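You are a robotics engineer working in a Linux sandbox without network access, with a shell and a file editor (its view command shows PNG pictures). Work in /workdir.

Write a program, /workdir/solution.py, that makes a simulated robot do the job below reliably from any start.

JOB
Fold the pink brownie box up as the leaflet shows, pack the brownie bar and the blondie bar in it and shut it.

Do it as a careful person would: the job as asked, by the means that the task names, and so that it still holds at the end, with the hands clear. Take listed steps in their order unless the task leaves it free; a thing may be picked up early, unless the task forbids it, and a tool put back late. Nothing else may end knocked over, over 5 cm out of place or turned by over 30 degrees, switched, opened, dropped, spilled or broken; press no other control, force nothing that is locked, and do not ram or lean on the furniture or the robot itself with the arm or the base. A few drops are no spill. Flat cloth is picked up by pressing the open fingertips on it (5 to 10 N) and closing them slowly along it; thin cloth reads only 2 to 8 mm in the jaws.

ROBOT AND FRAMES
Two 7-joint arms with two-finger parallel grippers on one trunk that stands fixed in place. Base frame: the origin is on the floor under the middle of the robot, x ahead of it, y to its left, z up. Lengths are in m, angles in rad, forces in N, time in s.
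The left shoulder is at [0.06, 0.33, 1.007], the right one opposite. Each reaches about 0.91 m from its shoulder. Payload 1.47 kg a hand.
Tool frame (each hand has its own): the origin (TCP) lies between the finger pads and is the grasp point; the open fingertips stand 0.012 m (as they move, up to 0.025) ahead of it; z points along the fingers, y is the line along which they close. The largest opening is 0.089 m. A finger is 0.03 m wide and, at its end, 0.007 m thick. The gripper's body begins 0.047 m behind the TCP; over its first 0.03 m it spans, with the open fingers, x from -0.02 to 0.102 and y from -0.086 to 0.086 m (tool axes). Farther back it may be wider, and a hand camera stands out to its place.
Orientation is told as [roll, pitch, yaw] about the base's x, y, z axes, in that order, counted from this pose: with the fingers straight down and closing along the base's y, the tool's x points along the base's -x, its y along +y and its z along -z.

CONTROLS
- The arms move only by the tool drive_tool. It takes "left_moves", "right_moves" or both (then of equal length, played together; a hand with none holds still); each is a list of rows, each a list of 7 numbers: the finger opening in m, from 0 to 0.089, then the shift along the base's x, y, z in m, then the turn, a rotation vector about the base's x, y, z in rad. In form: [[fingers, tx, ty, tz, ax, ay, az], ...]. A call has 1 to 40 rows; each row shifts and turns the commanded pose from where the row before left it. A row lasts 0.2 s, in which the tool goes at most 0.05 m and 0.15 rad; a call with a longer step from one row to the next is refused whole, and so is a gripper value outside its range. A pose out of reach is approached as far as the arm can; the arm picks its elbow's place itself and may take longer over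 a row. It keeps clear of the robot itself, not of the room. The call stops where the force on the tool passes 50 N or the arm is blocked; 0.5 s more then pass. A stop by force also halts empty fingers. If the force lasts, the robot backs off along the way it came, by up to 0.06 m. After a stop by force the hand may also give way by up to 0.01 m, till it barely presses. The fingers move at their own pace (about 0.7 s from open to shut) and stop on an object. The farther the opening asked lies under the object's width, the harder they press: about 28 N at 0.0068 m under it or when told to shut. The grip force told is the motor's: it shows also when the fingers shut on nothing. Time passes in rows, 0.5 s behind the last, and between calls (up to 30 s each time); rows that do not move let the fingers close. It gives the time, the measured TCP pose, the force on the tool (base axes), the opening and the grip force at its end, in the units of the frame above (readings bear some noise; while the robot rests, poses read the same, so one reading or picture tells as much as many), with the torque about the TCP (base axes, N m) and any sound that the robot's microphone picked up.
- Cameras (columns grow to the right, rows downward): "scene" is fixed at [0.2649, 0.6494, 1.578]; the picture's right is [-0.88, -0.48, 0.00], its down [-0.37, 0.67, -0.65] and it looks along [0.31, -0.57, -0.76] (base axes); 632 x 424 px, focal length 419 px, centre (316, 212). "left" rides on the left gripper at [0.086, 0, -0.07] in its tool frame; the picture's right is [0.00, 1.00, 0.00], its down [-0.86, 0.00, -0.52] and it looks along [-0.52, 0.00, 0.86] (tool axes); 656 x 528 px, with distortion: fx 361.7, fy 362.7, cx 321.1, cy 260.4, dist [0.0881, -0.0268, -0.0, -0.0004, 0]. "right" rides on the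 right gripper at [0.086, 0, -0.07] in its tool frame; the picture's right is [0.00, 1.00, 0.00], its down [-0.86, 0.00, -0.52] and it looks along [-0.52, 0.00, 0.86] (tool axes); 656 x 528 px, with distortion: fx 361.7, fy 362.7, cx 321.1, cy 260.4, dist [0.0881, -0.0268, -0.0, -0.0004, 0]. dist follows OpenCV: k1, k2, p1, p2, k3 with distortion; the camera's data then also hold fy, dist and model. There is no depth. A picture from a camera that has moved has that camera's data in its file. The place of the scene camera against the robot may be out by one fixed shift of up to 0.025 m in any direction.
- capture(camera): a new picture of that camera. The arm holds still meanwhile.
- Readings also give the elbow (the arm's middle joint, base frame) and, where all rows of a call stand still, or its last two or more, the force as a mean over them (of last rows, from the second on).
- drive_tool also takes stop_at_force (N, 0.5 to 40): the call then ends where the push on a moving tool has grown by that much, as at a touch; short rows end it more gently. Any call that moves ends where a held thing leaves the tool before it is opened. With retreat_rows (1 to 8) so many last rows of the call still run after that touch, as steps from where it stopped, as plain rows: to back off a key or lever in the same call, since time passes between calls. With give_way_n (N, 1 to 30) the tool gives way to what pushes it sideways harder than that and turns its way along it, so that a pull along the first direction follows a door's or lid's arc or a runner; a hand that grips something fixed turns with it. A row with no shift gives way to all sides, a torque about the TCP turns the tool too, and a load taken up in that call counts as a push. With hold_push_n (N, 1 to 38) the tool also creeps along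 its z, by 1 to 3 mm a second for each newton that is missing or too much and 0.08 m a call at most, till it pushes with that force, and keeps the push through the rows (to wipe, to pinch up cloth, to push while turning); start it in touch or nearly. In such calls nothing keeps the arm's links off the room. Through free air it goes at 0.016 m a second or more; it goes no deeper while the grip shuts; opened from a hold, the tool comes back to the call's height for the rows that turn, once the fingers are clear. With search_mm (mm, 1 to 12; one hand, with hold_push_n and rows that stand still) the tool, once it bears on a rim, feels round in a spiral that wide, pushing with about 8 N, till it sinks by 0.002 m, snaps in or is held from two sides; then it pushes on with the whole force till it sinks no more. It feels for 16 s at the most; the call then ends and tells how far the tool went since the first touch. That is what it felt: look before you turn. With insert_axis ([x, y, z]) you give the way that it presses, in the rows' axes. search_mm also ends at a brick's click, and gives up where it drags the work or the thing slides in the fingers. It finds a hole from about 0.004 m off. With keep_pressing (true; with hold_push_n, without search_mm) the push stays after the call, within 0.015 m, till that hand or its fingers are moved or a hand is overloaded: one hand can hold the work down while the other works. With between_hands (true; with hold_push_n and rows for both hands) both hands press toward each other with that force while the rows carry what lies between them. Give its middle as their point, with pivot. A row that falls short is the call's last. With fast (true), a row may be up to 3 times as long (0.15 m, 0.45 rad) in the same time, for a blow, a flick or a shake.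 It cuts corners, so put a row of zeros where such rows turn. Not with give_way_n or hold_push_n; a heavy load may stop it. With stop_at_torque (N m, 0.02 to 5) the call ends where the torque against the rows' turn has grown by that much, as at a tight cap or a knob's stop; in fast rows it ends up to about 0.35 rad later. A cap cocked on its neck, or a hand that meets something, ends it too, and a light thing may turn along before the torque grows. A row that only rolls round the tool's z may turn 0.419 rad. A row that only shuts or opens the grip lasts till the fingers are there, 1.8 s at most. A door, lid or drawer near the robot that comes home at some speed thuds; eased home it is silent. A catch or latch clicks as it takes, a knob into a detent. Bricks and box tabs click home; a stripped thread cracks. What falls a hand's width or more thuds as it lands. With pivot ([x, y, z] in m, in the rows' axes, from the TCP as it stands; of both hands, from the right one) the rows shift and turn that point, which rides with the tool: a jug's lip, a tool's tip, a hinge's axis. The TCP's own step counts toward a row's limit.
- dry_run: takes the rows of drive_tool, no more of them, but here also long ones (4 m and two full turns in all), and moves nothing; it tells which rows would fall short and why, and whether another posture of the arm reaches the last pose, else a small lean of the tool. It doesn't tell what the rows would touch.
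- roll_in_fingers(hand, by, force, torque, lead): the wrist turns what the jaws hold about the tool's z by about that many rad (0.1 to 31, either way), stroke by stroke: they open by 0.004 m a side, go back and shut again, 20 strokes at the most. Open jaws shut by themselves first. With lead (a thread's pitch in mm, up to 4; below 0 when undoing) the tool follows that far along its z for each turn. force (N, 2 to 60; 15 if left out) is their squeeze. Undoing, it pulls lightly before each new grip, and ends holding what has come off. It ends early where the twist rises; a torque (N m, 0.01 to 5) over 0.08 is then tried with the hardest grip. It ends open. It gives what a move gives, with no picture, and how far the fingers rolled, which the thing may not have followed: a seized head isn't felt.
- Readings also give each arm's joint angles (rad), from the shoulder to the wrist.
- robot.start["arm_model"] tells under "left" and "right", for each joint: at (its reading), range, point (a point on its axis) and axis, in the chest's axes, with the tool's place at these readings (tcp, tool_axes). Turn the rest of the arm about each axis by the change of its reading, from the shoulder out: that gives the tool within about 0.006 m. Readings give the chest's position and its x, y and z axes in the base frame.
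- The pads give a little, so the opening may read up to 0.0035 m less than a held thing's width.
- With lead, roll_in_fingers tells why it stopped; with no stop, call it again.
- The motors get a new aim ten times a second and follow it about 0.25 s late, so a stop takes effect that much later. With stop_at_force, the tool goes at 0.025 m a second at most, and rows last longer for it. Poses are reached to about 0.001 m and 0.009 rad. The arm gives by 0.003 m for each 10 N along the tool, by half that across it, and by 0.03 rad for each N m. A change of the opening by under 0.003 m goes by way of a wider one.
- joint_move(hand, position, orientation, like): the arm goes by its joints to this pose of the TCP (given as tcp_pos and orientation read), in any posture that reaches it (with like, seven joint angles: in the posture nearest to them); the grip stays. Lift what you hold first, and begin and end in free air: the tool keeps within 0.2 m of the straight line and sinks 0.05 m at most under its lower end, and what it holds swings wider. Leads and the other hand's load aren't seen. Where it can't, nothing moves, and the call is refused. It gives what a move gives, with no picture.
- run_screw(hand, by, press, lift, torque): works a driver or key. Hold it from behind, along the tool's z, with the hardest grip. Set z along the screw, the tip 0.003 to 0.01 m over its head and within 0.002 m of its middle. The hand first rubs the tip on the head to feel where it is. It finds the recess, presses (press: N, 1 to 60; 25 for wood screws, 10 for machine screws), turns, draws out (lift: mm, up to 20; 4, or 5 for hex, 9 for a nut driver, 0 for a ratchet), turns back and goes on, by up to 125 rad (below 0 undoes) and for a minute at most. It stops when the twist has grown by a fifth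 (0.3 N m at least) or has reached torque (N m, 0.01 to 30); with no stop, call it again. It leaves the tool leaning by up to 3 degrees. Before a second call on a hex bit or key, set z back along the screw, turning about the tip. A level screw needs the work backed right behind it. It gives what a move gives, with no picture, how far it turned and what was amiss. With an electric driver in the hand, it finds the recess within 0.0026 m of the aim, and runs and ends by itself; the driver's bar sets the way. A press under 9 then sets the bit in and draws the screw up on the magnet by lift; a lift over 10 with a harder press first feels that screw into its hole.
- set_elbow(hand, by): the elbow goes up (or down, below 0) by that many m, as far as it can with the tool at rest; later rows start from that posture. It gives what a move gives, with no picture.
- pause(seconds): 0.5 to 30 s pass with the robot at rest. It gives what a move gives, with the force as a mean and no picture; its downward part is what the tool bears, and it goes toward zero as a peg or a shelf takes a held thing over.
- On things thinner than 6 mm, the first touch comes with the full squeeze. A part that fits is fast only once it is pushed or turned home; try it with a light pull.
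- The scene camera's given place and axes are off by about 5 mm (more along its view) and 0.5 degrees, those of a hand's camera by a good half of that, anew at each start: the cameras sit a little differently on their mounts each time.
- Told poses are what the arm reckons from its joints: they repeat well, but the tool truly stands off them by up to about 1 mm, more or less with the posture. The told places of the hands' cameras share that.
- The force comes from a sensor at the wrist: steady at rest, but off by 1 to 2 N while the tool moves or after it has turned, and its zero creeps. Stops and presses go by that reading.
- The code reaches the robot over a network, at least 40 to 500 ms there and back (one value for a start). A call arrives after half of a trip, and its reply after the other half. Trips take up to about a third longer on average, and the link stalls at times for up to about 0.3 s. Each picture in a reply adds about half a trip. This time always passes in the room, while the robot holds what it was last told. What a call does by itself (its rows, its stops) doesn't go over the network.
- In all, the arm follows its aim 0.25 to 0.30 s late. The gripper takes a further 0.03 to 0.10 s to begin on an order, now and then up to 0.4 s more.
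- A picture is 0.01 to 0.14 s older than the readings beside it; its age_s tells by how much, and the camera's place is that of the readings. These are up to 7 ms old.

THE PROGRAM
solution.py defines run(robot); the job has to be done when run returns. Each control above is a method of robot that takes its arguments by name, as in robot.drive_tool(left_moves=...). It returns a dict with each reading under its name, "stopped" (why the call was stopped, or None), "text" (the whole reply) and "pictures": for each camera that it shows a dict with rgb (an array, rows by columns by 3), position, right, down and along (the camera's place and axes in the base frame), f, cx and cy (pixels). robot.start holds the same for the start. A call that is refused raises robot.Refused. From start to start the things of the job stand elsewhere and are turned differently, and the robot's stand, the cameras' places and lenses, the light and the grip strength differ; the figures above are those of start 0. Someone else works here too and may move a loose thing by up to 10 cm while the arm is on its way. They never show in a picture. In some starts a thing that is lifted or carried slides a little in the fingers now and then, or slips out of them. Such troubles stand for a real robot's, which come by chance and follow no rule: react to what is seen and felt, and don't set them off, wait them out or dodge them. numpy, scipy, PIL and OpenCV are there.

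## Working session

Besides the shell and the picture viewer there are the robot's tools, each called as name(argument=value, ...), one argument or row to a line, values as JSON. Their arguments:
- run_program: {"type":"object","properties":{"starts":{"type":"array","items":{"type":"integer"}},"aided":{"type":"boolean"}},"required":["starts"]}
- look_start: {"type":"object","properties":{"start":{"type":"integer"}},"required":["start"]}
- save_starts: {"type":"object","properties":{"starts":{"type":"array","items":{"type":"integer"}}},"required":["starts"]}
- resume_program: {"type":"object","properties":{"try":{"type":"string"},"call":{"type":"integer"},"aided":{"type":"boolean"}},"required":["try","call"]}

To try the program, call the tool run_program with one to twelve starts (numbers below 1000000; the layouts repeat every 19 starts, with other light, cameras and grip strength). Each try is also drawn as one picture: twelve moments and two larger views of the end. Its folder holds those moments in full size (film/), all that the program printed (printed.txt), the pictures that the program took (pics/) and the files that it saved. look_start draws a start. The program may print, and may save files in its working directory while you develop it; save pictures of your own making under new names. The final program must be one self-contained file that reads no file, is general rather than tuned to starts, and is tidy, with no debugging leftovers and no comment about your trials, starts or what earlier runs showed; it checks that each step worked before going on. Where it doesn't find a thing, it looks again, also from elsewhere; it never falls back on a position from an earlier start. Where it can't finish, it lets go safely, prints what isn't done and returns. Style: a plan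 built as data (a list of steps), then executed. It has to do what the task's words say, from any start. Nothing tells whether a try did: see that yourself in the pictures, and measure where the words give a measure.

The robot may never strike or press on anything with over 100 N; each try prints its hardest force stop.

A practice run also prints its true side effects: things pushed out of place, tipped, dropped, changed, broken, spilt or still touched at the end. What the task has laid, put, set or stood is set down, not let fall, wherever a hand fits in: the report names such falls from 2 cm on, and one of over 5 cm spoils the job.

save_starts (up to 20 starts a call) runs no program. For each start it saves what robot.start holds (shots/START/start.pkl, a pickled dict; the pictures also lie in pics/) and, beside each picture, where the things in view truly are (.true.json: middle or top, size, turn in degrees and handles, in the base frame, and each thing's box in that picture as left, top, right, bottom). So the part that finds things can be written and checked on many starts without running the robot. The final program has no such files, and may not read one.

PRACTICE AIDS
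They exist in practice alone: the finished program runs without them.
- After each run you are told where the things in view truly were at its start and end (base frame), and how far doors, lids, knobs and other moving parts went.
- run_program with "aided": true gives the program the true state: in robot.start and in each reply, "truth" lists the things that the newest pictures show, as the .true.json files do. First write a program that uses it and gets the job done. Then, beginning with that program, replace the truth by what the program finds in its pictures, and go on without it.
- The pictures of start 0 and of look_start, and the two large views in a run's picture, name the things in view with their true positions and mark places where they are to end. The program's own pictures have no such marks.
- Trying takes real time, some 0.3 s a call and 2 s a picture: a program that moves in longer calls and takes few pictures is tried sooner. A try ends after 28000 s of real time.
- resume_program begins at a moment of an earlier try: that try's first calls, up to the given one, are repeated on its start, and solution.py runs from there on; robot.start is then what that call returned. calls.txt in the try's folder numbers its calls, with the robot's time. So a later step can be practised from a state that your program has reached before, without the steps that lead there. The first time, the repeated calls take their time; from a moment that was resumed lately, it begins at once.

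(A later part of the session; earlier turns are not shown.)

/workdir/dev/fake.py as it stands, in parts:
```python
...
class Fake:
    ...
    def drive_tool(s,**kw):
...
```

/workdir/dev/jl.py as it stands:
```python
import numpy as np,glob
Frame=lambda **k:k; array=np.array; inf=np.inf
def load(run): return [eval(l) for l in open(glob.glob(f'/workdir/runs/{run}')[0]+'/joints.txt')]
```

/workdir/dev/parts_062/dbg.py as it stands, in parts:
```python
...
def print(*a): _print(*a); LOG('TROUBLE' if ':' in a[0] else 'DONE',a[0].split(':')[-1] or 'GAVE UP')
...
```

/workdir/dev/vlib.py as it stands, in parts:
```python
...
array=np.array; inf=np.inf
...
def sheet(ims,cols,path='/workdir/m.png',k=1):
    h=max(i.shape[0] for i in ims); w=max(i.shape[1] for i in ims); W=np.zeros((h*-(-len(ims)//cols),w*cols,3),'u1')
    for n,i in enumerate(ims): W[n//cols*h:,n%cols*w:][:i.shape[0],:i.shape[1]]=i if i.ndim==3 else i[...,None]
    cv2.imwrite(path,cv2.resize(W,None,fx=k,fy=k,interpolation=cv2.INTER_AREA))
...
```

```bash
cd /workdir/dev; python3 - <<'E'
from jl import *
import glob
np.set_printoptions(precision=2,suppress=True,linewidth=200)
for d in sorted(glob.glob('/workdir/runs/05[24]*')):
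    J=load(d.split('/')[-1]); S=[x for x in J if x['tag']=='shut_lid']
    if S: x=S[0]; print(d[-11:],int(d.split('start')[1])%19,np.array(x['left_joint angles']),np.array(x['left_elbow']),np.array(x['right_joint angles'])[[0,1,2,6]],np.array(x['right_elbow']),round(x['job']['box']['x']))
J=load('054_start46'); last=None
for x in J:
    if x['tag']!=last and x['tag'] not in('hold','stroke','rise','descend'): print(x['call'],x['tag'],np.array(x['left_joint angles'])[[0,1,2,6]],np.array(x['left_elbow']),np.array(x['right_joint angles'])[[0,1,2,6]])
    last=x['tag']
import pickle; print(pickle.load(open('/workdir/shots/0/start.pkl','rb'))['arm_model']['left']['range'])
E
cat armgap.py reach.py
```

```text
052_start19 0 [0.08 0.39 0.12 1.66 0.47 1.3  1.37] [0.22 0.31 1.26] [ 0.47  0.41  0.71 -1.99] [ 0.18 -0.23  1.26] 492
052_start24 5 [-0.13  0.41  0.38  1.67  0.37  1.28  1.42] [0.22 0.33 1.26] [ 0.68  0.37  0.46 -2.04] [ 0.16 -0.22  1.26] 490
052_start26 7 [-0.05  0.31  0.27  1.78  0.44  1.26  1.38] [0.2  0.32 1.27] [ 0.33  0.47  0.95 -1.88] [ 0.2  -0.24  1.26] 467
052_start31 12 [0.04 0.38 0.17 1.68 0.45 1.3  1.37] [0.22 0.32 1.26] [ 0.46  0.42  0.74 -1.96] [ 0.18 -0.23  1.26] 487
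052_start32 13 [ 0.2   0.55 -0.05  1.42  0.52  1.41  1.34] [0.25 0.29 1.23] [ 0.58  0.47  0.52 -2.08] [ 0.19 -0.21  1.25] 537
052_start33 14 [-0.26  0.42  0.53  1.7   0.31  1.24  1.46] [0.22 0.34 1.26] [ 0.5   0.39  0.67 -2.  ] [ 0.17 -0.23  1.26] 489
052_start35 16 [-0.1   0.41  0.33  1.66  0.39  1.29  1.41] [0.22 0.33 1.26] [ 0.47  0.43  0.73 -1.97] [ 0.19 -0.23  1.26] 492
052_start36 17 [ 0.29  0.39 -0.13  1.66  0.55  1.34  1.3 ] [0.22 0.29 1.26] [ 0.64  0.37  0.5  -2.04] [ 0.16 -0.22  1.26] 492
054_start30 11 [ 0.45  0.41 -0.33  1.64  0.62  1.38  1.26] [0.21 0.27 1.26] [ 0.53  0.4   0.64 -2.  ] [ 0.18 -0.22  1.26] 492
054_start39 1 [0.13 0.38 0.06 1.67 0.49 1.31 1.35] [0.22 0.31 1.26] [ 0.41  0.43  0.79 -1.97] [ 0.19 -0.23  1.26] 491
054_start40 2 [ 0.23  0.39 -0.06  1.66  0.53  1.34  1.32] [0.22 0.3  1.26] [ 0.65  0.38  0.48 -2.04] [ 0.17 -0.22  1.26] 491
054_start41 3 [0.1  0.39 0.1  1.66 0.47 1.31 1.36] [0.22 0.31 1.26] [ 0.64  0.36  0.5  -2.03] [ 0.16 -0.22  1.26] 490
054_start42 4 [-0.35  0.44  0.63  1.7   0.27  1.24  1.49] [0.22 0.36 1.25] [ 0.68  0.37  0.45 -2.05] [ 0.16 -0.22  1.26] 489
054_start44 6 [-0.16  0.43  0.41  1.65  0.34  1.28  1.43] [0.23 0.33 1.25] [ 0.5   0.42  0.68 -1.99] [ 0.18 -0.23  1.26] 495
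054_start46 8 [-0.2   0.41  0.45  1.68  0.34  1.26  1.44] [0.22 0.34 1.26] [ 0.61  0.37  0.54 -2.04] [ 0.17 -0.22  1.26] 491
054_start47 9 [-0.47  0.44  0.67  1.71  0.24  1.28  1.43] [0.22 0.37 1.26] [ 0.57  0.6   0.74 -1.92] [ 0.21 -0.19  1.23] 491
054_start48 10 [ 0.26  0.39 -0.09  1.65  0.54  1.34  1.32] [0.22 0.29 1.26] [ 0.44  0.43  0.75 -1.97] [ 0.19 -0.23  1.26] 491
7 survey [ 1.1  -0.36 -0.68 -2.25] [0.06 0.4  1.3 ] [ 0.27 -0.14  0.25 -2.29]
19 touch_table [ 0.42  0.11 -0.08  2.  ] [0.14 0.3  1.29] [ 0.27 -0.14  0.25 -2.29]
22 drag [ 0.28  0.   -0.2   1.75] [0.11 0.33 1.3 ] [ 0.36  0.37  0.32 -2.2 ]
30 fold_side [ 0.42 -0.38  0.03  1.96] [0.01 0.35 1.3 ] [ 0.52  0.17  0.21 -1.79]
35 pry [ 0.39 -0.19  0.05  1.98] [0.06 0.33 1.3 ] [ 0.24  0.65  0.51 -2.73]
42 crease [ 0.36 -0.25  0.05  1.89] [0.04 0.33 1.3 ] [ 0.24  0.65  0.52 -2.73]
45 fold_side [ 0.33  0.57 -0.05  1.72] [0.25 0.27 1.23] [ 0.24  0.65  0.52 -2.73]
50 pry [ 0.33  0.64 -0.05  1.71] [0.27 0.26 1.21] [ 0.26  0.55  0.59 -2.69]
57 crease [ 0.36  0.41 -0.07  1.74] [0.21 0.28 1.26] [ 0.26  0.55  0.59 -2.69]
60 fold_ear [-0.08  0.39  0.14 -0.16] [0.22 0.34 1.26] [ 0.26  0.55  0.59 -2.69]
65 fold_ear [-0.    0.32  0.2  -0.08] [0.2  0.32 1.27] [ 0.35  0.55  0.42 -2.6 ]
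79 fold_ear [0.   0.19 0.22 1.38] [0.17 0.32 1.29] [ 0.47  0.64  0.26 -2.37]
89 park [-0.    0.    0.2   1.47] [0.11 0.32 1.3 ] [ 0.45  0.21  0.31 -1.91]
94 raise_front [-0.09 -0.11  0.1   1.48] [0.08 0.33 1.3 ] [ 0.3   0.16  0.31 -2.49]
99 raise_front [0.03 0.19 0.2  1.38] [0.17 0.32 1.28] [ 0.36  0.31  0.26 -2.49]
103 raise_front [0.03 0.19 0.2  1.38] [0.17 0.32 1.28] [ 0.26  0.2   0.4  -2.41]
106 press_ears [0.05 0.09 0.16 1.69] [0.14 0.32 1.29] [ 0.26  0.2   0.39 -2.41]
110 roll_inner_wall [0.05 0.13 0.16 1.7 ] [0.15 0.32 1.29] [ 0.4   0.42  0.34 -2.5 ]
114 seat_tabs [-0.04  0.2   0.27  1.39] [0.17 0.32 1.28] [ 0.67  0.62  0.15 -2.16]
129 lock_front [-0.04  0.2   0.27  1.39] [0.17 0.32 1.28] [ 0.62  0.49  0.17 -2.21]
133 pull [-0.14 -0.1   0.15  1.46] [0.08 0.33 1.3 ] [ 0.61  0.47  0.18 -2.21]
141 make_way [-0.14 -0.1   0.15  1.46] [0.08 0.33 1.3 ] [ 0.46  0.38  0.28 -2.56]
147 pry [-0.15 -0.25  0.14  1.44] [0.04 0.32 1.3 ] [ 0.64  1.    0.33 -2.49]
153 crease [-0.16 -0.31  0.14  1.44] [0.02 0.32 1.3 ] [ 0.64  0.99  0.33 -2.48]
156 make_way [-0.16 -0.31  0.14  1.44] [0.02 0.32 1.3 ] [ 0.61  0.59  0.25 -2.39]
162 pry [-0.12  0.54  0.13  1.59] [0.25 0.35 1.23] [ 0.89  0.81  0.08 -1.84]
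168 crease [-0.14  0.36  0.15  1.58] [0.21 0.34 1.26] [ 0.89  0.81  0.09 -1.84]
171 make_way [-0.14  0.36  0.15  1.58] [0.21 0.34 1.26] [ 0.61  0.59  0.26 -2.4 ]
177 pry [-0.45  0.2   0.2  -0.4 ] [0.16 0.37 1.28] [ 0.65  0.92  0.34 -2.47]
182 fold_flap [-0.46  0.21  0.17 -0.44] [0.17 0.37 1.28] [ 0.65  0.92  0.34 -2.47]
185 crease [-0.38  0.04  0.19 -0.28] [0.12 0.34 1.3 ] [ 0.65  0.92  0.34 -2.46]
192 raise_back [-0.42 -0.08  0.32  0.98] [0.09 0.33 1.3 ] [ 0.35  0.55  0.41 -2.71]
196 get_behind [-0.5   0.27  0.15  0.87] [0.18 0.38 1.27] [ 0.36  0.54  0.41 -2.75]
197 raise_back [-0.5   0.27  0.15  0.87] [0.18 0.38 1.28] [ 0.36  0.54  0.41 -2.75]
200 raise_back [-0.43  0.19  0.12  0.92] [0.16 0.37 1.29] [ 0.36  0.54  0.41 -2.75]
203 pack [-0.33 -0.14  0.26  1.46] [0.07 0.32 1.3 ] [ 0.36  0.54  0.41 -2.75]
204 pick_up [-0.33 -0.14  0.26  1.46] [0.07 0.32 1.3 ] [ 0.37  0.17  0.03 -1.31]
209 put_in [-0.33 -0.14  0.26  1.46] [0.07 0.32 1.3 ] [ 0.52  0.36  0.04 -1.15]
215 set_down [-0.33 -0.14  0.26  1.46] [0.07 0.32 1.3 ] [ 0.69  0.69  0.08 -0.77]
218 packed [-0.33 -0.14  0.26  1.46] [0.07 0.32 1.3 ] [ 0.5   0.42  0.29 -1.96]
220 pack [-0.43 -0.15  0.35  1.45] [0.07 0.32 1.3 ] [ 0.5   0.42  0.29 -1.96]
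221 pick_up [-0.43 -0.15  0.35  1.45] [0.07 0.32 1.3 ] [ 0.35  0.44  0.01 -1.38]
226 put_in [-0.43 -0.15  0.35  1.45] [0.07 0.32 1.3 ] [ 0.47  0.45  0.06 -1.16]
232 set_down [-0.43 -0.15  0.35  1.45] [0.07 0.32 1.3 ] [ 0.75  0.55  0.09 -0.69]
235 packed [-0.43 -0.15  0.35  1.45] [0.07 0.32 1.3 ] [ 0.49  0.42  0.3  -1.96]
237 get_behind [-0.49  0.44  0.2   0.98] [0.22 0.4  1.25] [ 0.5   0.42  0.3  -1.95]
244 shut_lid [-0.2   0.41  0.45  1.44] [0.22 0.34 1.26] [ 0.61  0.37  0.54 -2.04]
261 park [0.28 0.62 0.3  2.1 ] [0.26 0.26 1.22] [ 0.04  0.12  0.61 -2.05]
[[-3.05433, 3.05433], [-2.02458, 2.05949], [-3.05433, 3.05433], [-0.05236, 3.15905], [-3.05433, 3.05433], [-1.65806, 3.10669], [-3.05433, 3.05433]]
from vlib import *
from scipy.spatial.distance import cdist
def chain(a,q):
    tcp,ax,P,J=a.forward(np.array(q)); A=J[3:].T
    k=P[4]+A[4]*((P[3]-P[4])@A[4]); top=tcp+ax[:,2]*((P[5]-tcp)@ax[:,2])
    C=np.vstack([P[3],k,P[5],top,tcp-.1*ax[:,2]])*1e3
    return np.linspace(C[:-1],C[1:],12).transpose(1,0,2).reshape(-1,3)
if __name__=='__main__':
  for d in sorted(glob.glob(f'/workdir/runs/{sys.argv[1]}*')):
    st=pickle.load(open('/workdir/shots/%d/start.pkl'%(int(d.split('start')[-1])%19),'rb')); A=[Arm(h,st) for h in HANDS]; R={}
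    for x in map(eval,open(d+'/joints.txt')):
        D=cdist(*[chain(a,x[a.name+'_joint angles']) for a in A]); i,j=np.unravel_index(D.argmin(),D.shape)
        R[x['tag']]=min(R.get(x['tag'],(999,)),(round(D.min()),x['call'],round(float(i/12),1),round(float(j/12),1)))
    print(d[-12:],sorted((v,k) for k,v in R.items())[:6])
  print(np.round(A[0].points*1e3),A[0].tool_point*1e3)
# whole plan on the kinematic stand-in: python3 reach.py "[layouts]" [c]
from fake import *
import glob,clear
exec(''.join(open(f).read() for f in sorted(glob.glob('parts/p[0-8]*.py'))))
np.set_printoptions(precision=2,suppress=True,linewidth=200)
L=pickle.load(open('layouts.pkl','rb'))
def seq(n,parked=False):
    global track,find_blank,calibrate,find_table_edge,find_leaflet,find_bar,search
    l=L[n]; f=Fake(n); job=Job(f); Job.views=lambda s,*a:[None]*max(1,len(a))
    def track(b,v,e={},*a): b.state.update(e); return True
    def find_blank(b,v): b.state.update(zip(('x','y','z','yaw'),l['box'])); return True
    calibrate=lambda *a:None; search=lambda *a:(1,{}); find_table_edge=lambda *a:l['edge']; find_leaflet=lambda *a:l['leaflet']
    def find_bar(b,*a):
        if f.tag.startswith('0'): b.state.update(l['bars'][b.name])
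        if a[1]==60: b.state.update(x=b.state['x']+(30 if b.name=='brownie' else -30),yaw=job.box.state['yaw']+90)
        return True
    Job.touch_table=lambda s:s.go(left=[resting_pose(0,40,ACROSS).moved(25*Z)])
    f.pl=[]; Rig.grips=lambda s,*a:True; Rig.force=lambda s,h,*a:np.random.randn(3)*(20,20,0)
    for i,st in enumerate(PLAN):
        f.tag=f'{i}{st.skill.__name__[-5:]}'
        if parked and i: job.park()
        st.skill(job,*st.arguments); job.box.state.update({k:v[0] for k,v in st.folds.items()})
        if 'place' in st.skill.__name__: f.pl.append(job.place.origin[:2].round().tolist())
    return f
import os; exec(os.environ.get('X',''))
for n in eval(sys.argv[1]):
    f=seq(n,'p' in sys.argv[-1]); print(n,round(f.t),f.pl,end=' ')
    E={}
    for h in f.H:
        for t,r in f.rec:
            q=r[h]['q']; m=np.minimum(q-f.K[h].lim[:,0],f.K[h].lim[:,1]-q)
            for k,c,v in(('err',r[h]['err']>1.5,r[h]['err']),('str',q[3]<.7,-q[3]*100),('j%d'%(m.argmin()+1),m.min()<.15,-m.min()*100),('elb',r[h]['P'][3,2]<1000,-r[h]['P'][3,2])):
                if c: k=f'{t}:{h[0]}{k}'; E[k]=max(E.get(k,-9999),round(v))
    print(' '.join(f'{k}={abs(v)}' for k,v in E.items()))
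    if 'q' in sys.argv[-1]:
        for h in f.H: Q=np.array([r[h]['q'] for t,r in f.rec]); print('  ',h[0],Q.min(0),Q.max(0),round(min(r[h]['P'][3,2] for t,r in f.rec)))
    if 'c' in sys.argv[-1]:
        G={}; last=None
        for t,r in f.rec:
            P=[Pose(r[h]['t']+r[h]['R'][:,2]*tip_length(r[h]['g']),Rotation.from_matrix(r[h]['R']@DOWN),r[h]['g']) for h in f.H]; k=np.r_[P[0].tip,P[1].tip]
            if np.linalg.norm(P[0].tip-P[1].tip)>260 or last is not None and np.abs(k-last).max()<6: continue
            last=k; G[t]=min(G.get(t,999),clear.gap(*P)[0])
        print({k:v for k,v in G.items() if v<40})
    if 'v' in sys.argv[-1]:
        R=[r for t,r in f.rec if t.startswith(sys.argv[2])]
        for r in R[::int(sys.argv[3])]: print(*[f"{(r[h]['t']).round()} {r[h]['q']} e{r[h]['err']:.0f}" for h in f.H])
```

```bash
cd /workdir/dev; cat > ../solution.py <<'E'
def run(robot):
    print(robot.start["right_tcp_pos"],robot.start["right_orientation"])
    r=robot.drive_tool(right_moves=[[0,0,-.04,0,0,0,0]]*2+[[0]*7]*2); print(r["right_tcp_pos"],r["right_orientation"],[l for l in r["text"].split("\n") if "reach" in l])
E
cat t18.py; ls ../runs/062_start59/pics | grep right.png | tail -16 | tr '\n' ' '; cat vlib.py | head -40
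```

```text
from vlib import *
ims=[]
for run in sys.argv[1:]:
  o=run
  for l in looks(run):
    t=l['bars'].get('brownie bar')
    if l['tag'] not in('pick_up','relocate','packed') or not t: continue
    C=cams(l); p=pic(l['files']['right']); v=View(C['right'],p,l['links'])
    F=Frame(vec(*t['centre'])*1e3,t['yaw']); G=F.out(ground(8*Z,62,.25)[100:-100].reshape(-1,3)).reshape(-1,497,3)
    im=sample(p['rgb'],v.project(G)[0]); g=im[:,100:400,2].astype(float); pr=np.median(g,1); d=np.diff(cv2.GaussianBlur(pr[:,None],(0,0),1.5)[:,0])
    a=40+d[40:100].argmin(); b=200+d[200:260].argmax(); o+=f" {l['call']}{l['tag'][:2]}:{(b-a)/4:.1f}"
    ims.append(cv2.putText(np.ascontiguousarray(im[:,:,::-1]),str(l['call']),(5,20),0,.7,(255,0,0),2))
  print(o)
sheet(ims,6,k=.5)
224_right.png 237_right.png 242_right.png 245_right.png 251_right.png 254_right.png 260_right.png 264_right.png 267_right.png 273_right.png 276_right.png 282_right.png 286_right.png 293_right.png 299_right.png 313_right.png import pickle,json,time,sys,glob
exec(open('/workdir/dev/parts/p1_motion.py').read()+open('/workdir/dev/parts/p2_vision.py').read()+open('/workdir/dev/parts/p3_fold.py').read())
array=np.array; inf=np.inf
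np.set_printoptions(precision=1,suppress=True,linewidth=200)
def overlay(v,rgb,things,k=1):
    im=cv2.resize(np.ascontiguousarray(rgb[:,:,::-1]),None,fx=k,fy=k,interpolation=cv2.INTER_CUBIC)
    for t in things:
        P=t.points(); px=(v.project(P)[0]+.5)*k-.5
        for f in v.silhouette(t,P)[1]:
            if len(f)>2: cv2.polylines(im,[(np.clip(px[f],-9999,9999)*8).astype('i4')],True,(255,80,0),1,cv2.LINE_AA,3)
        _,a,b=v.edges(t,3)[0].debug
        for p in a: cv2.circle(im,tuple(((p+.5)*k).astype(int).tolist()),1,(0,255,0),-1)
        for p in b: cv2.circle(im,tuple(((p+.5)*k).astype(int).tolist()),2,(0,0,255),-1)
    return im
def sheet(ims,cols,path='/workdir/m.png',k=1):
    h=max(i.shape[0] for i in ims); w=max(i.shape[1] for i in ims); W=np.zeros((h*-(-len(ims)//cols),w*cols,3),'u1')
    for n,i in enumerate(ims): W[n//cols*h:,n%cols*w:][:i.shape[0],:i.shape[1]]=i if i.ndim==3 else i[...,None]
    cv2.imwrite(path,cv2.resize(W,None,fx=k,fy=k,interpolation=cv2.INTER_AREA))
def looks(run):
    d=glob.glob(f'/workdir/runs/{run}')[0]; st=pickle.load(open('/workdir/shots/%d/start.pkl'%(int(d.split('start')[-1])%19),'rb'))
    files=[f for f in sorted(glob.glob(d+'/pics/*.png'),key=lambda f:int(f.split('/')[-1].split('_')[0])) if '/000_' not in f]; out=[]
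    L=list(map(eval,open(d+'/looks.txt'))); files=files[len(files)-sum(len(l['pics']) for l in L):]
    for l in L:
        A=[Arm(h,st) for h in HANDS]
        for a in A: a.joints=vec(*l['q'][a.name])
        l['links']=np.vstack([a.links() for a in A]); l['files']={c:files.pop(0) for c in l['pics']}; out.append(l)
        assert all(c in f for c,f in l['files'].items())
    return out
def pic(f):
    p=json.load(open(f[:-4]+'.json')); p['rgb']=cv2.imread(f)[:,:,::-1].copy(); return p
def cams(l): return {n:Camera(vec(*m),None if w is None else np.float32(w)) for n,(m,w) in l['job']['cams'].items()}
```

resume_program(
  try="062_start62",
  call=308,
)

```text
start 62: the program ran to its end; ended at 674 s after 1 calls; force stops 0; side effects: bake box lid is still touched; picture: runs/064_start62/film.png
truly, at the start (base frame, m): pink brownie box middle [0.471, 0.205, 0.785], turned 3.0 degrees; brownie bar middle [0.664, -0.125, 0.8], turned 72.0 degrees; pink brownie box inside top [0.471, 0.207, 0.787], turned 3.0 degrees; blondie bar middle [0.579, -0.098, 0.8], turned 72.0 degrees; pink brownie box left side middle [0.371, 0.201, 0.785], turned to 0.0 degrees (shut 90.0, open 0.0); pink brownie box left back ear middle [0.366, 0.306, 0.785], turned to 0.0 degrees (shut 90.0, open 0.0); pink brownie box back wall middle [0.467, 0.311, 0.785], turned to -0.0 degrees (shut 90.0, open 0.0); pink brownie box left front ear middle [0.376, 0.093, 0.785], turned to -0.0 degrees (shut 90.0, open 0.0); pink brownie box front wall middle [0.476, 0.1, 0.785], turned to -0.0 degrees (shut 90.0, open 0.0); pink brownie box wall top middle [0.478, 0.072, 0.785], turned to -0.0 degrees (shut 90.0, open 0.0); pink brownie box right side middle [0.572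, 0.21, 0.785], turned to -0.0 degrees (shut 90.0, open 0.0); pink brownie box inner wall middle [0.479, 0.045, 0.785], turned to 0.0 degrees (shut 90.0, open 0.0); pink brownie box right back ear middle [0.567, 0.315, 0.785], turned to 0.0 degrees (shut 90.0, open 0.0); pink brownie box right front ear middle [0.577, 0.103, 0.785], turned to -0.0 degrees (shut 90.0, open 0.0); serving slab middle [0.622, -0.112, 0.787], turned 72.0 degrees; pink brownie box left lid wing middle [0.372, 0.41, 0.785], turned to 0.0 degrees (shut 90.0, open 0.0)
truly, at the end (base frame, m): pink brownie box middle [0.492, 0.1, 0.785], turned -2.0 degrees; brownie bar middle [0.526, 0.1, 0.797], turned 88.0 degrees; pink brownie box inside top [0.492, 0.101, 0.787], turned -2.0 degrees; blondie bar middle [0.463, 0.101, 0.797], turned 88.0 degrees; pink brownie box right lid wing middle [0.578, 0.127, 0.896], turned to 45.7 degrees (shut 90.0, open 0.0); pink brownie box lid middle [0.494, 0.143, 0.9], turned to 29.3 degrees (shut 90.0, open 0.0); pink brownie box lid flap middle [0.492, 0.087, 0.957], turned to 88.0 degrees (shut 90.0, open 0.0); pink brownie box left lid wing middle [0.409, 0.131, 0.895], turned to 50.7 degrees (shut 90.0, open 0.0); pink brownie box right side middle [0.569, 0.097, 0.809], turned to 89.1 degrees (shut 90.0, open 0.0); pink brownie box right back ear middle [0.544, 0.175, 0.809], turned to 92.6 degrees (shut 90.0, open 0.0); pink brownie box back wall middle [0.495, 0.181, 0.809], turned to 90.6 degrees (shut 90.0, open 0.0); pink brownie box left front ear middle [0.442, 0.023, 0.81], turned to 89.6 degrees (shut 90.0, open 0.0); pink brownie box left side middle [0.415, 0.102, 0.809], turned to 89.1 degrees (shut 90.0, open 0.0); pink brownie box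 wall top middle [0.49, 0.021, 0.833], turned to 87.8 degrees (shut 90.0, open 0.0); pink brownie box left back ear middle [0.445, 0.179, 0.809], turned to 91.9 degrees (shut 90.0, open 0.0); pink brownie box front wall middle [0.49, 0.018, 0.809], turned to 89.4 degrees (shut 90.0, open 0.0)
truly, parts that move: pink brownie box left side turns from 90 (shut) to 0 (open) degrees: 0 at the start, 0 to 89.1 on the way, 89.1 at the end; pink brownie box left back ear turns from 90 (shut) to 0 (open) degrees: 0 at the start, 0 to 91.9 on the way, 91.9 at the end; pink brownie box back wall turns from 90 (shut) to 0 (open) degrees: -0 at the start, -0 to 90.6 on the way, 90.6 at the end; pink brownie box left front ear turns from 90 (shut) to 0 (open) degrees: -0 at the start, -0 to 89.6 on the way, 89.6 at the end; pink brownie box front wall turns from 90 (shut) to 0 (open) degrees: -0 at the start, -0 to 89.4 on the way, 89.4 at the end; pink brownie box wall top turns from 90 (shut) to 0 (open) degrees: -0 at the start, -0 to 87.8 on the way, 87.8 at the end; pink brownie box right side turns from 90 (shut) to 0 (open) degrees: -0 at the start, -0 to 89.1 on the way, 89.1 at the end; pink brownie box inner wall turns from 90 (shut) to 0 (open) degrees: 0 at the start, 0 to 91.4 on the way, 91.4 at the end
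[0.3531, 0.1086, 0.9354] [-0.215, -0.14, 0.203]
[0.3542, 0.0278, 0.935] [-0.216, -0.138, 0.201] []
```

```bash
cd /workdir/dev; python3 - <<'E'
from vlib import *
ims=[]
for run,n in(('062_start59',range(-12,-7)),('062_start58',range(-12,-7))):
    F=sorted(glob.glob(f'/workdir/runs/{run}/pics/*right.png'),key=lambda f:int(f.split('/')[-1].split('_')[0]))
    for k in list(n)[1:]:
        ims.append(cv2.putText(cv2.imread(F[k])[100:528,130:530].copy(),F[k][-13:-10],(5,20),0,.7,(255,0,0),2))
sheet(ims,4,k=.9)
E
```

```text
(no output)
```

View /workdir/m.png

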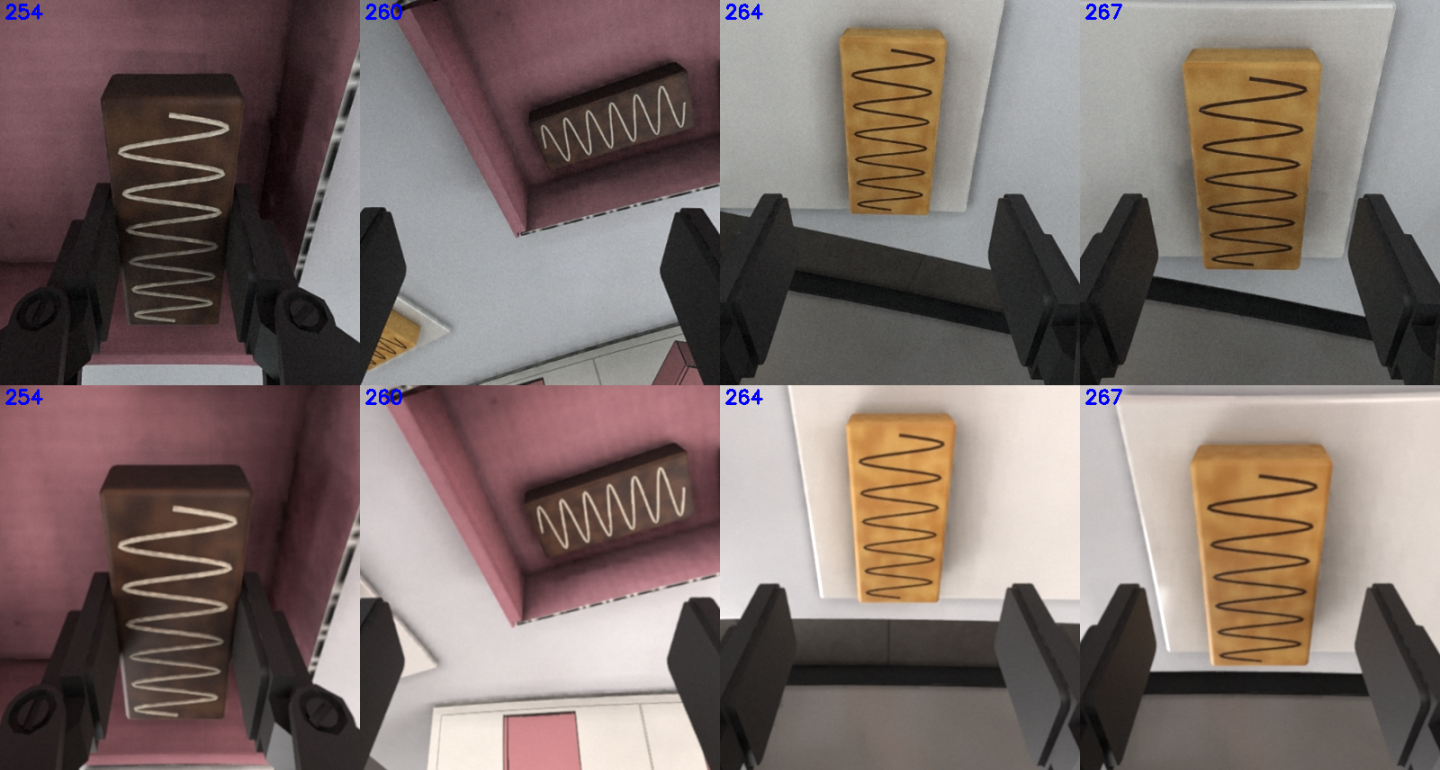

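```bash
cd /workdir/dev
cat > ../solution.py <<'E'
def run(robot):
    last=[robot.start]
    def raw(*gaps):
        r=robot.drive_tool(right_moves=[[g/1e3,0,0,0,0,0,0] for g in gaps]); dt=r['t']-last[0]['t']; last[0]=r
        return f"{r['right_gripper_width']*1e3:.1f}/{r['right_gripper_force']:.1f}/{dt:.1f}"+('STOP' if r['stopped'] else '')
    print(robot.start['right_gripper_width'],robot.start['right_gripper_force'])
    for g,n in ((43,12),(41,12),(39,12),(37.5,16),(35,12)):
        o=[]
        for k in range(n):
            o.append(raw(g)); raw(49.5)
        print(g,*o)
E
```

```text
(no output)
```

resume_program(
  try="062_start59",
  call=213,
)

```text
start 59: the program ran to its end; ended at 577 s after 128 calls; force stops 0; side effects: bake brownie broken; picture: runs/065_start59/film.png
truly, at the start (base frame, m): pink brownie box middle [0.529, 0.132, 0.785], turned -9.0 degrees; brownie bar middle [0.595, -0.222, 0.8], turned -74.0 degrees; pink brownie box inside top [0.529, 0.134, 0.787], turned -9.0 degrees; blondie bar middle [0.681, -0.198, 0.8], turned -74.0 degrees; pink brownie box left front ear middle [0.414, 0.041, 0.785], turned to -0.0 degrees (shut 90.0, open 0.0); pink brownie box left side middle [0.429, 0.147, 0.785], turned to -0.0 degrees (shut 90.0, open 0.0); pink brownie box front wall middle [0.513, 0.028, 0.785], turned to -0.0 degrees (shut 90.0, open 0.0); pink brownie box wall top middle [0.509, 0.001, 0.785], turned to -0.0 degrees (shut 90.0, open 0.0); pink brownie box left back ear middle [0.445, 0.251, 0.785], turned to 0.0 degrees (shut 90.0, open 0.0); pink brownie box inner wall middle [0.505, -0.026, 0.785], turned to 0.0 degrees (shut 90.0, open 0.0); pink brownie box back wall middle [0.545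, 0.237, 0.785], turned to -0.0 degrees (shut 90.0, open 0.0); pink brownie box right front ear middle [0.612, 0.011, 0.785], turned to -0.0 degrees (shut 90.0, open 0.0); pink brownie box right side middle [0.629, 0.117, 0.785], turned to -0.0 degrees (shut 90.0, open 0.0); pink brownie box left lid wing middle [0.471, 0.353, 0.785], turned to 0.0 degrees (shut 90.0, open 0.0); pink brownie box right back ear middle [0.644, 0.221, 0.785], turned to 0.0 degrees (shut 90.0, open 0.0)
truly, at the end (base frame, m): pink brownie box middle [0.492, 0.103, 0.785], turned -2.0 degrees; brownie bar middle [0.597, -0.221, 0.8], turned -74.0 degrees; pink brownie box inside top [0.492, 0.104, 0.787], turned -2.0 degrees; blondie bar middle [0.681, -0.198, 0.8], turned -74.0 degrees; serving slab middle [0.638, -0.21, 0.787], turned -74.0 degrees; pink brownie box lid flap middle [0.498, 0.309, 0.943], turned to 90.5 degrees (shut 90.0, open 0.0); pink brownie box lid middle [0.497, 0.272, 0.873], turned to 6.5 degrees (shut 90.0, open 0.0); pink brownie box right lid wing middle [0.582, 0.262, 0.884], turned to 44.1 degrees (shut 90.0, open 0.0); pink brownie box left lid wing middle [0.413, 0.266, 0.885], turned to 50.9 degrees (shut 90.0, open 0.0); pink brownie box right front ear middle [0.537, 0.023, 0.81], turned to 89.6 degrees (shut 90.0, open 0.0); pink brownie box front wall middle [0.489, 0.021, 0.809], turned to 89.4 degrees (shut 90.0, open 0.0); pink brownie box wall top middle [0.489, 0.024, 0.833], turned to 88.2 degrees (shut 90.0, open 0.0); pink brownie box inner wall middle [0.49, 0.028, 0.81], turned to 91.0 degrees (shut 90.0, open 0.0); pink brownie box back wall middle [0.495, 0.202, 0.801], turned to 41.2 degrees (shut 90.0, open 0.0); pink brownie box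 left back ear middle [0.444, 0.182, 0.809], turned to 90.3 degrees (shut 90.0, open 0.0); pink brownie box right back ear middle [0.544, 0.178, 0.809], turned to 92.8 degrees (shut 90.0, open 0.0)
truly, parts that move: pink brownie box left front ear turns from 90 (shut) to 0 (open) degrees: -0 at the start, -0.2 to 158.4 on the way, 89.6 at the end; pink brownie box left side turns from 90 (shut) to 0 (open) degrees: -0 at the start, -0 to 133.7 on the way, 89.2 at the end; pink brownie box front wall turns from 90 (shut) to 0 (open) degrees: -0 at the start, -0 to 90.6 on the way, 89.4 at the end; pink brownie box wall top turns from 90 (shut) to 0 (open) degrees: -0 at the start, -0 to 98.3 on the way, 88.2 at the end; pink brownie box left back ear turns from 90 (shut) to 0 (open) degrees: 0 at the start, -0.1 to 158.5 on the way, 90.3 at the end; pink brownie box inner wall turns from 90 (shut) to 0 (open) degrees: 0 at the start, 0 to 110.8 on the way, 91 at the end; pink brownie box back wall turns from 90 (shut) to 0 (open) degrees: -0 at the start, -0.1 to 90.5 on the way, 41.2 at the end; pink brownie box right front ear turns from 90 (shut) to 0 (open) degrees: -0 at the start, -0.2 to 158.3 on the way, 89.6 at the end
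0.0495 0.1
43 43.3/1.3/1.1 42.5/1.7/2.1 42.5/1.7/0.9 42.5/1.3/1.3 42.5/2.1/1.3 42.5/1.0/1.2 42.9/1.2/1.1 43.3/1.6/1.7STOP 42.1/1.7/0.9 43.3/0.4/1.1 42.1/1.8/1.4 42.1/1.1/1.3
41 40.6/2.2/1.3 42.1/1.3/1.7STOP 41.3/1.1/1.3 41.3/1.3/1.7STOP 40.6/1.4/1.2 40.6/1.0/1.3 41.0/1.1/1.1 41.3/1.2/1.1 40.6/1.1/1.3 41.0/0.7/1.3 41.0/0.9/1.1 36.7/14.1/1.1
39 38.2/2.6/1.3 39.8/1.6/1.8STOP 39.4/1.2/1.0 38.6/2.4/1.1 39.4/1.6/1.1 38.6/2.1/1.1 39.4/1.2/1.1 38.2/1.7/1.3 38.2/2.2/1.3 41.7/0.0/1.8STOP 38.6/2.0/1.2 39.4/1.4/1.1
37.5 37.8/2.0/1.0 41.7/0.4/2.1STOP 37.4/0.8/1.1 37.1/1.8/1.2 37.4/1.6/1.1 36.7/1.6/1.3 36.7/1.6/1.3 37.4/0.9/1.1 36.7/2.2/1.0 37.8/1.4/1.8STOP 37.1/1.7/1.3 37.4/1.4/1.1 37.1/1.6/1.1 37.4/0.9/1.0 37.1/1.4/1.3 37.4/1.0/1.1
35 35.1/2.5/1.3 33.5/4.1/1.3 35.5/2.4/1.1 35.5/2.0/1.1 35.9/1.6/1.8STOP 35.5/2.1/2.1STOP 33.9/1.7/1.3 34.3/2.0/1.3 34.7/1.8/1.3 35.1/1.2/1.0 35.9/1.1/1.8STOP 35.1/1.3/1.1
```

```bash
cd /workdir/dev; cat > ../solution.py <<'E'
def run(robot):
    last=[robot.start]
    def show(r):
        dt=r['t']-last[0]['t']; last[0]=r
        return f"{r['right_gripper_width']*1e3:.1f}/{r['right_gripper_force']:.1f}/{dt:.1f}"+('STOP' if r['stopped'] else '')
    def raw(*gaps,dz=0): return show(robot.drive_tool(right_moves=[[g/1e3,0,0,dz,0,0,0] for g in gaps]))
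    raw(49.5,49.5,dz=.02); o=[]
    for k in range(16): o.append(raw(41)); raw(49.5)
    print('air',*o); raw(49.5,49.5,dz=-.02); raw(49.5,49.5)
    for w,g,n in ((50,35,14),(50,38,14),(49.5,37.5,14),(49.5,41,10)):
        o=[]
        for k in range(n):
            raw(w,w,w); o.append(raw(g,g,g)); raw(55,55)
        print(w,g,*o)
E
```

```text
(no output)
```

resume_program(
  try="062_start59",
  call=213,
)

```text
start 59: the program ran to its end; ended at 689 s after 191 calls; force stops 0; side effects: bake brownie broken; picture: runs/066_start59/film.png
truly, at the start (base frame, m): pink brownie box middle [0.529, 0.132, 0.785], turned -9.0 degrees; brownie bar middle [0.595, -0.222, 0.8], turned -74.0 degrees; pink brownie box inside top [0.529, 0.134, 0.787], turned -9.0 degrees; blondie bar middle [0.681, -0.198, 0.8], turned -74.0 degrees; pink brownie box left front ear middle [0.414, 0.041, 0.785], turned to -0.0 degrees (shut 90.0, open 0.0); pink brownie box left side middle [0.429, 0.147, 0.785], turned to -0.0 degrees (shut 90.0, open 0.0); pink brownie box front wall middle [0.513, 0.028, 0.785], turned to -0.0 degrees (shut 90.0, open 0.0); pink brownie box wall top middle [0.509, 0.001, 0.785], turned to -0.0 degrees (shut 90.0, open 0.0); pink brownie box left back ear middle [0.445, 0.251, 0.785], turned to 0.0 degrees (shut 90.0, open 0.0); pink brownie box inner wall middle [0.505, -0.026, 0.785], turned to 0.0 degrees (shut 90.0, open 0.0); pink brownie box back wall middle [0.545, 0.237, 0.785], turned to -0.0 degrees (shut 90.0, open 0.0); pink brownie box right front ear middle [0.612, 0.011, 0.785], turned to -0.0 degrees (shut 90.0, open 0.0); pink brownie box right side middle [0.629, 0.117, 0.785], turned to -0.0 degrees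 (shut 90.0, open 0.0); pink brownie box left lid wing middle [0.471, 0.353, 0.785], turned to 0.0 degrees (shut 90.0, open 0.0); pink brownie box right back ear middle [0.644, 0.221, 0.785], turned to 0.0 degrees (shut 90.0, open 0.0)
truly, at the end (base frame, m): pink brownie box middle [0.492, 0.103, 0.785], turned -2.0 degrees; brownie bar middle [0.595, -0.222, 0.8], turned -74.0 degrees; pink brownie box inside top [0.492, 0.104, 0.787], turned -2.0 degrees; blondie bar middle [0.681, -0.198, 0.8], turned -74.0 degrees; serving slab middle [0.638, -0.21, 0.787], turned -74.0 degrees; pink brownie box lid flap middle [0.498, 0.309, 0.943], turned to 90.5 degrees (shut 90.0, open 0.0); pink brownie box lid middle [0.497, 0.272, 0.873], turned to 6.5 degrees (shut 90.0, open 0.0); pink brownie box right lid wing middle [0.582, 0.262, 0.884], turned to 44.1 degrees (shut 90.0, open 0.0); pink brownie box left lid wing middle [0.413, 0.266, 0.885], turned to 50.9 degrees (shut 90.0, open 0.0); pink brownie box right front ear middle [0.537, 0.023, 0.81], turned to 89.6 degrees (shut 90.0, open 0.0); pink brownie box front wall middle [0.489, 0.021, 0.809], turned to 89.4 degrees (shut 90.0, open 0.0); pink brownie box wall top middle [0.489, 0.024, 0.833], turned to 88.2 degrees (shut 90.0, open 0.0); pink brownie box back wall middle [0.495, 0.202, 0.801], turned to 41.2 degrees (shut 90.0, open 0.0); pink brownie box inner wall middle [0.49, 0.028, 0.81], turned to 91.0 degrees (shut 90.0, open 0.0); pink brownie box right back ear middle [0.544, 0.178, 0.809], turned to 92.8 degrees (shut 90.0, open 0.0); pink brownie box left front ear middle [0.442, 0.026, 0.81], turned to 89.6 degrees (shut 90.0, open 0.0)
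truly, parts that move: pink brownie box left front ear turns from 90 (shut) to 0 (open) degrees: -0 at the start, -0 to 89.6 on the way, 89.6 at the end; pink brownie box left side turns from 90 (shut) to 0 (open) degrees: -0 at the start, -0 to -0 on the way, -0 at the end; pink brownie box front wall turns from 90 (shut) to 0 (open) degrees: -0 at the start, -0 to 89.4 on the way, 89.4 at the end; pink brownie box wall top turns from 90 (shut) to 0 (open) degrees: -0 at the start, -0 to 88.2 on the way, 88.2 at the end; pink brownie box left back ear turns from 90 (shut) to 0 (open) degrees: 0 at the start, 0 to 0 on the way, 0 at the end; pink brownie box inner wall turns from 90 (shut) to 0 (open) degrees: 0 at the start, 0 to 91 on the way, 91 at the end; pink brownie box back wall turns from 90 (shut) to 0 (open) degrees: -0 at the start, -0 to 41.2 on the way, 41.2 at the end; pink brownie box right front ear turns from 90 (shut) to 0 (open) degrees: -0 at the start, -0 to 89.6 on the way, 89.6 at the end
air 40.6/0.1/1.1 40.6/0.1/1.0 40.6/0.0/1.1 40.6/0.1/1.0 40.6/0.1/1.1 40.6/0.1/1.0 40.6/0.1/1.1 40.6/0.0/1.1 40.6/0.1/1.0 40.6/0.0/1.1 40.6/0.0/1.1 40.6/0.0/1.0 40.6/0.0/1.1 40.6/0.2/1.0 40.6/0.0/1.1 40.6/0.0/1.1
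50 35 36.7/6.7/2.1 36.3/6.6/2.0 36.3/5.9/2.1 35.9/2.8/2.0STOP 35.5/2.0/2.2 35.1/2.1/1.7 34.3/3.0/1.7 33.9/3.2/1.7 33.9/3.4/1.7 33.9/3.5/1.7 35.5/1.9/1.7 35.1/2.0/1.5 35.9/1.3/1.8STOP 35.5/1.5/1.7
50 38 38.2/0.9/1.5 37.8/0.9/1.5 37.8/0.9/1.6 38.2/0.4/1.5 38.2/0.0/1.5 37.8/1.0/1.4 38.2/0.9/1.5 38.2/0.7/1.5 38.2/0.5/1.4 37.8/1.1/1.6 37.8/1.5/1.9 38.2/0.7/1.5 38.2/0.2/1.5 37.8/0.6/1.5
49.5 37.5 38.2/1.1/1.5 37.1/0.9/1.4 37.4/0.6/1.4 37.8/1.0/1.5 37.1/0.8/1.5 37.4/0.9/1.5 37.8/0.6/1.5 38.2/1.5/1.5 37.1/0.4/1.5 37.8/1.1/1.5 35.9/1.2/1.6 37.8/1.1/1.4 37.1/0.3/1.5 37.4/0.5/1.5
49.5 41 40.6/0.1/1.7 40.6/0.1/1.5 40.6/0.1/1.5 40.6/0.0/1.5 40.6/0.1/1.5 40.6/0.2/1.4 40.6/0.1/1.5 40.6/0.1/1.6 40.6/0.2/1.5 40.6/0.1/1.5
```

```bash
cd /workdir/dev; cat > gx.py <<'E'
import numpy as np
def run(robot):
    last=[robot.start]
    def show(r):
        dt=r['t']-last[0]['t']; last[0]=r
        return f"{r['right_gripper_width']*1e3:.1f}/{r['right_gripper_force']:.1f}/{dt:.1f}"+('S' if r['stopped'] else '')
    def raw(*gaps,dz=0,**k): return show(robot.drive_tool(right_moves=[[float(g)/1e3,0,0,dz*(-1)**i,0,0,0] for i,g in enumerate(gaps)],**k))
    def px():
        g=np.asarray(robot.capture(camera='right')['pictures']['right']['rgb'],float)[215:265,200:450,2]; w=[]
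        for row in g:
            hi=np.median(np.r_[row[:12],row[-12:]]); lo=np.percentile(row,20); d=np.clip((hi-row)/(hi-lo),0,1); i=np.nonzero(d>.5)[0]
            a,b=i[0],i[-1]; w.append(d[a-3:a+3].sum()+d[b-2:b+4].sum()+b-a-5)
        return np.median(w)
    unit=46/px(); W=46
    for name,n,f in PATTERNS:
        o=[]
        for k in range(n):
            s=f(raw,round(W,1)); raw(*[round(W,1)+4]*6); w=px()*unit; o.append(s+(f'[{w-W:.1f}]' if abs(w-W)>.4 else '')); W=w if abs(w-W)>.4 else W
        print(name,round(W,1),*o)
E
cat gx.py - > ../solution.py <<'E'
PATTERNS=[('touch3',10,lambda raw,W:raw(*[W-3]*3)),
('touch4',10,lambda raw,W:raw(*[W-4]*3)),
('ramp',8,lambda raw,W:raw(*np.arange(W+.5,W-7.1,-.5))),
('moving',8,lambda raw,W:raw(*[W-7]*10,dz=.0004)),
('small',5,lambda raw,W:[raw(*[W-d]*3) for d in (2,3.5,5,6.5)][-1]),
('plain',8,lambda raw,W:raw(*[W-7]*3))]
E
```

```text
(no output)
```

resume_program(
  try="062_start59",
  call=213,
)

```text
start 59: the program ran to its end; ended at 683 s after 163 calls; force stops 0; side effects: bake brownie broken; picture: runs/067_start59/film.png
truly, at the start (base frame, m): pink brownie box middle [0.529, 0.132, 0.785], turned -9.0 degrees; brownie bar middle [0.595, -0.222, 0.8], turned -74.0 degrees; pink brownie box inside top [0.529, 0.134, 0.787], turned -9.0 degrees; blondie bar middle [0.681, -0.198, 0.8], turned -74.0 degrees; pink brownie box left front ear middle [0.414, 0.041, 0.785], turned to -0.0 degrees (shut 90.0, open 0.0); pink brownie box left side middle [0.429, 0.147, 0.785], turned to -0.0 degrees (shut 90.0, open 0.0); pink brownie box front wall middle [0.513, 0.028, 0.785], turned to -0.0 degrees (shut 90.0, open 0.0); pink brownie box wall top middle [0.509, 0.001, 0.785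], turned to -0.0 degrees (shut 90.0, open 0.0); pink brownie box left back ear middle [0.445, 0.251, 0.785], turned to 0.0 degrees (shut 90.0, open 0.0); pink brownie box inner wall middle [0.505, -0.026, 0.785], turned to 0.0 degrees (shut 90.0, open 0.0); pink brownie box back wall middle [0.545, 0.237, 0.785], turned to -0.0 degrees (shut 90.0, open 0.0); pink brownie box right front ear middle [0.612, 0.011, 0.785], turned to -0.0 degrees (shut 90.0, open 0.0); pink brownie box right side middle [0.629, 0.117, 0.785], turned to -0.0 degrees (shut 90.0, open 0.0); pink brownie box left lid wing middle [0.471, 0.353, 0.785], turned to 0.0 degrees (shut 90.0, open 0.0); pink brownie box right back ear middle [0.644, 0.221, 0.785], turned to 0.0 degrees (shut 90.0, open 0.0)
truly, at the end (base frame, m): pink brownie box middle [0.492, 0.103, 0.785], turned -2.0 degrees; brownie bar middle [0.594, -0.221, 0.8], turned -74.0 degrees; pink brownie box inside top [0.492, 0.104, 0.787], turned -2.0 degrees; blondie bar middle [0.681, -0.198, 0.8], turned -74.0 degrees; serving slab middle [0.638, -0.21, 0.787], turned -74.0 degrees; pink brownie box lid flap middle [0.498, 0.309, 0.943], turned to 90.5 degrees (shut 90.0, open 0.0); pink brownie box lid middle [0.497, 0.272, 0.873], turned to 6.5 degrees (shut 90.0, open 0.0); pink brownie box right lid wing middle [0.582, 0.262, 0.884], turned to 44.1 degrees (shut 90.0, open 0.0); pink brownie box left lid wing middle [0.413, 0.266, 0.885], turned to 50.9 degrees (shut 90.0, open 0.0); pink brownie box right front ear middle [0.537, 0.023, 0.81], turned to 89.6 degrees (shut 90.0, open 0.0); pink brownie box front wall middle [0.489, 0.021, 0.809], turned to 89.4 degrees (shut 90.0, open 0.0); pink brownie box wall top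 middle [0.489, 0.024, 0.833], turned to 88.2 degrees (shut 90.0, open 0.0); pink brownie box inner wall middle [0.49, 0.028, 0.81], turned to 91.0 degrees (shut 90.0, open 0.0); pink brownie box back wall middle [0.495, 0.202, 0.801], turned to 41.2 degrees (shut 90.0, open 0.0); pink brownie box right back ear middle [0.544, 0.178, 0.809], turned to 92.8 degrees (shut 90.0, open 0.0); pink brownie box left front ear middle [0.442, 0.026, 0.81], turned to 89.6 degrees (shut 90.0, open 0.0)
truly, parts that move: pink brownie box left front ear turns from 90 (shut) to 0 (open) degrees: -0 at the start, -0 to 89.6 on the way, 89.6 at the end; pink brownie box left side turns from 90 (shut) to 0 (open) degrees: -0 at the start, -0 to -0 on the way, -0 at the end; pink brownie box front wall turns from 90 (shut) to 0 (open) degrees: -0 at the start, -0 to 89.4 on the way, 89.4 at the end; pink brownie box wall top turns from 90 (shut) to 0 (open) degrees: -0 at the start, -0 to 88.2 on the way, 88.2 at the end; pink brownie box left back ear turns from 90 (shut) to 0 (open) degrees: 0 at the start, 0 to 0 on the way, 0 at the end; pink brownie box inner wall turns from 90 (shut) to 0 (open) degrees: 0 at the start, 0 to 91 on the way, 91 at the end; pink brownie box back wall turns from 90 (shut) to 0 (open) degrees: -0 at the start, -0 to 41.2 on the way, 41.2 at the end; pink brownie box right front ear turns from 90 (shut) to 0 (open) degrees: -0 at the start, -0 to 89.6 on the way, 89.6 at the end
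touch3 46.1 43.3/1.7/2.5 42.5/1.7/1.9[0.6] 43.7/0.8/1.6 42.9/1.0/2.0 42.9/0.9/1.9 42.9/0.8/1.9[-0.5] 43.3/1.0/1.6[0.4] 43.7/1.2/1.7 43.3/1.7/1.9[-0.4] 42.5/1.7/1.9
touch4 42.5 42.5/1.3/2.0S[-0.8] 41.0/1.7/1.8 42.5/1.3/2.0S[-0.9] 41.0/0.9/1.6 39.8/1.3/1.9 41.0/0.8/2.0S[-0.5] 40.2/1.2/2.0S[-1.0] 38.6/1.3/2.1 39.4/1.8/1.8 39.4/1.7/1.9S[-0.6]
ramp 35.6 36.3/2.7/5.2 35.9/2.7/5.0[-1.3] 34.7/3.0/5.5 34.7/3.3/5.5 35.5/3.5/6.6S[-1.6] 33.9/2.8/5.5S[-2.0] 31.6/2.1/5.6[-2.0] 29.6/4.0/5.9
moving 26.4 30.0/4.2/3.6 33.5/0.1/2.5S[-2.2] 27.3/2.8/2.5S[-2.2] 25.4/3.1/2.6S[-2.1] 23.0/3.3/2.5S[-1.7] 21.5/6.0/3.1 21.5/5.4/3.5 21.8/4.0/2.2S[-0.9]
small 25.8 21.5/3.5/1.9S 20.7/3.7/1.8S 20.7/3.1/1.6S 21.5/4.1/1.7S 21.5/4.0/1.4S[-0.5]
plain 25.8 19.5/5.2/2.2 19.5/4.2/1.9 17.2/25.0/2.3 20.3/3.6/2.5S 20.3/2.6/2.2S 20.3/5.1/2.4S 20.3/3.6/2.2S 20.3/2.9/2.3S
```

```bash
cd /workdir/dev; cat gx.py - > ../solution.py <<'E'
def steps(*D): return lambda raw,W:' '.join([raw(*[W-d]*3) for d in D][1:]).replace(' ','>')
PATTERNS=[('steps2',22,steps(2.6,5.7)),('steps3',12,steps(2.3,5.4,8.5))]
E
```

```text
(no output)
```

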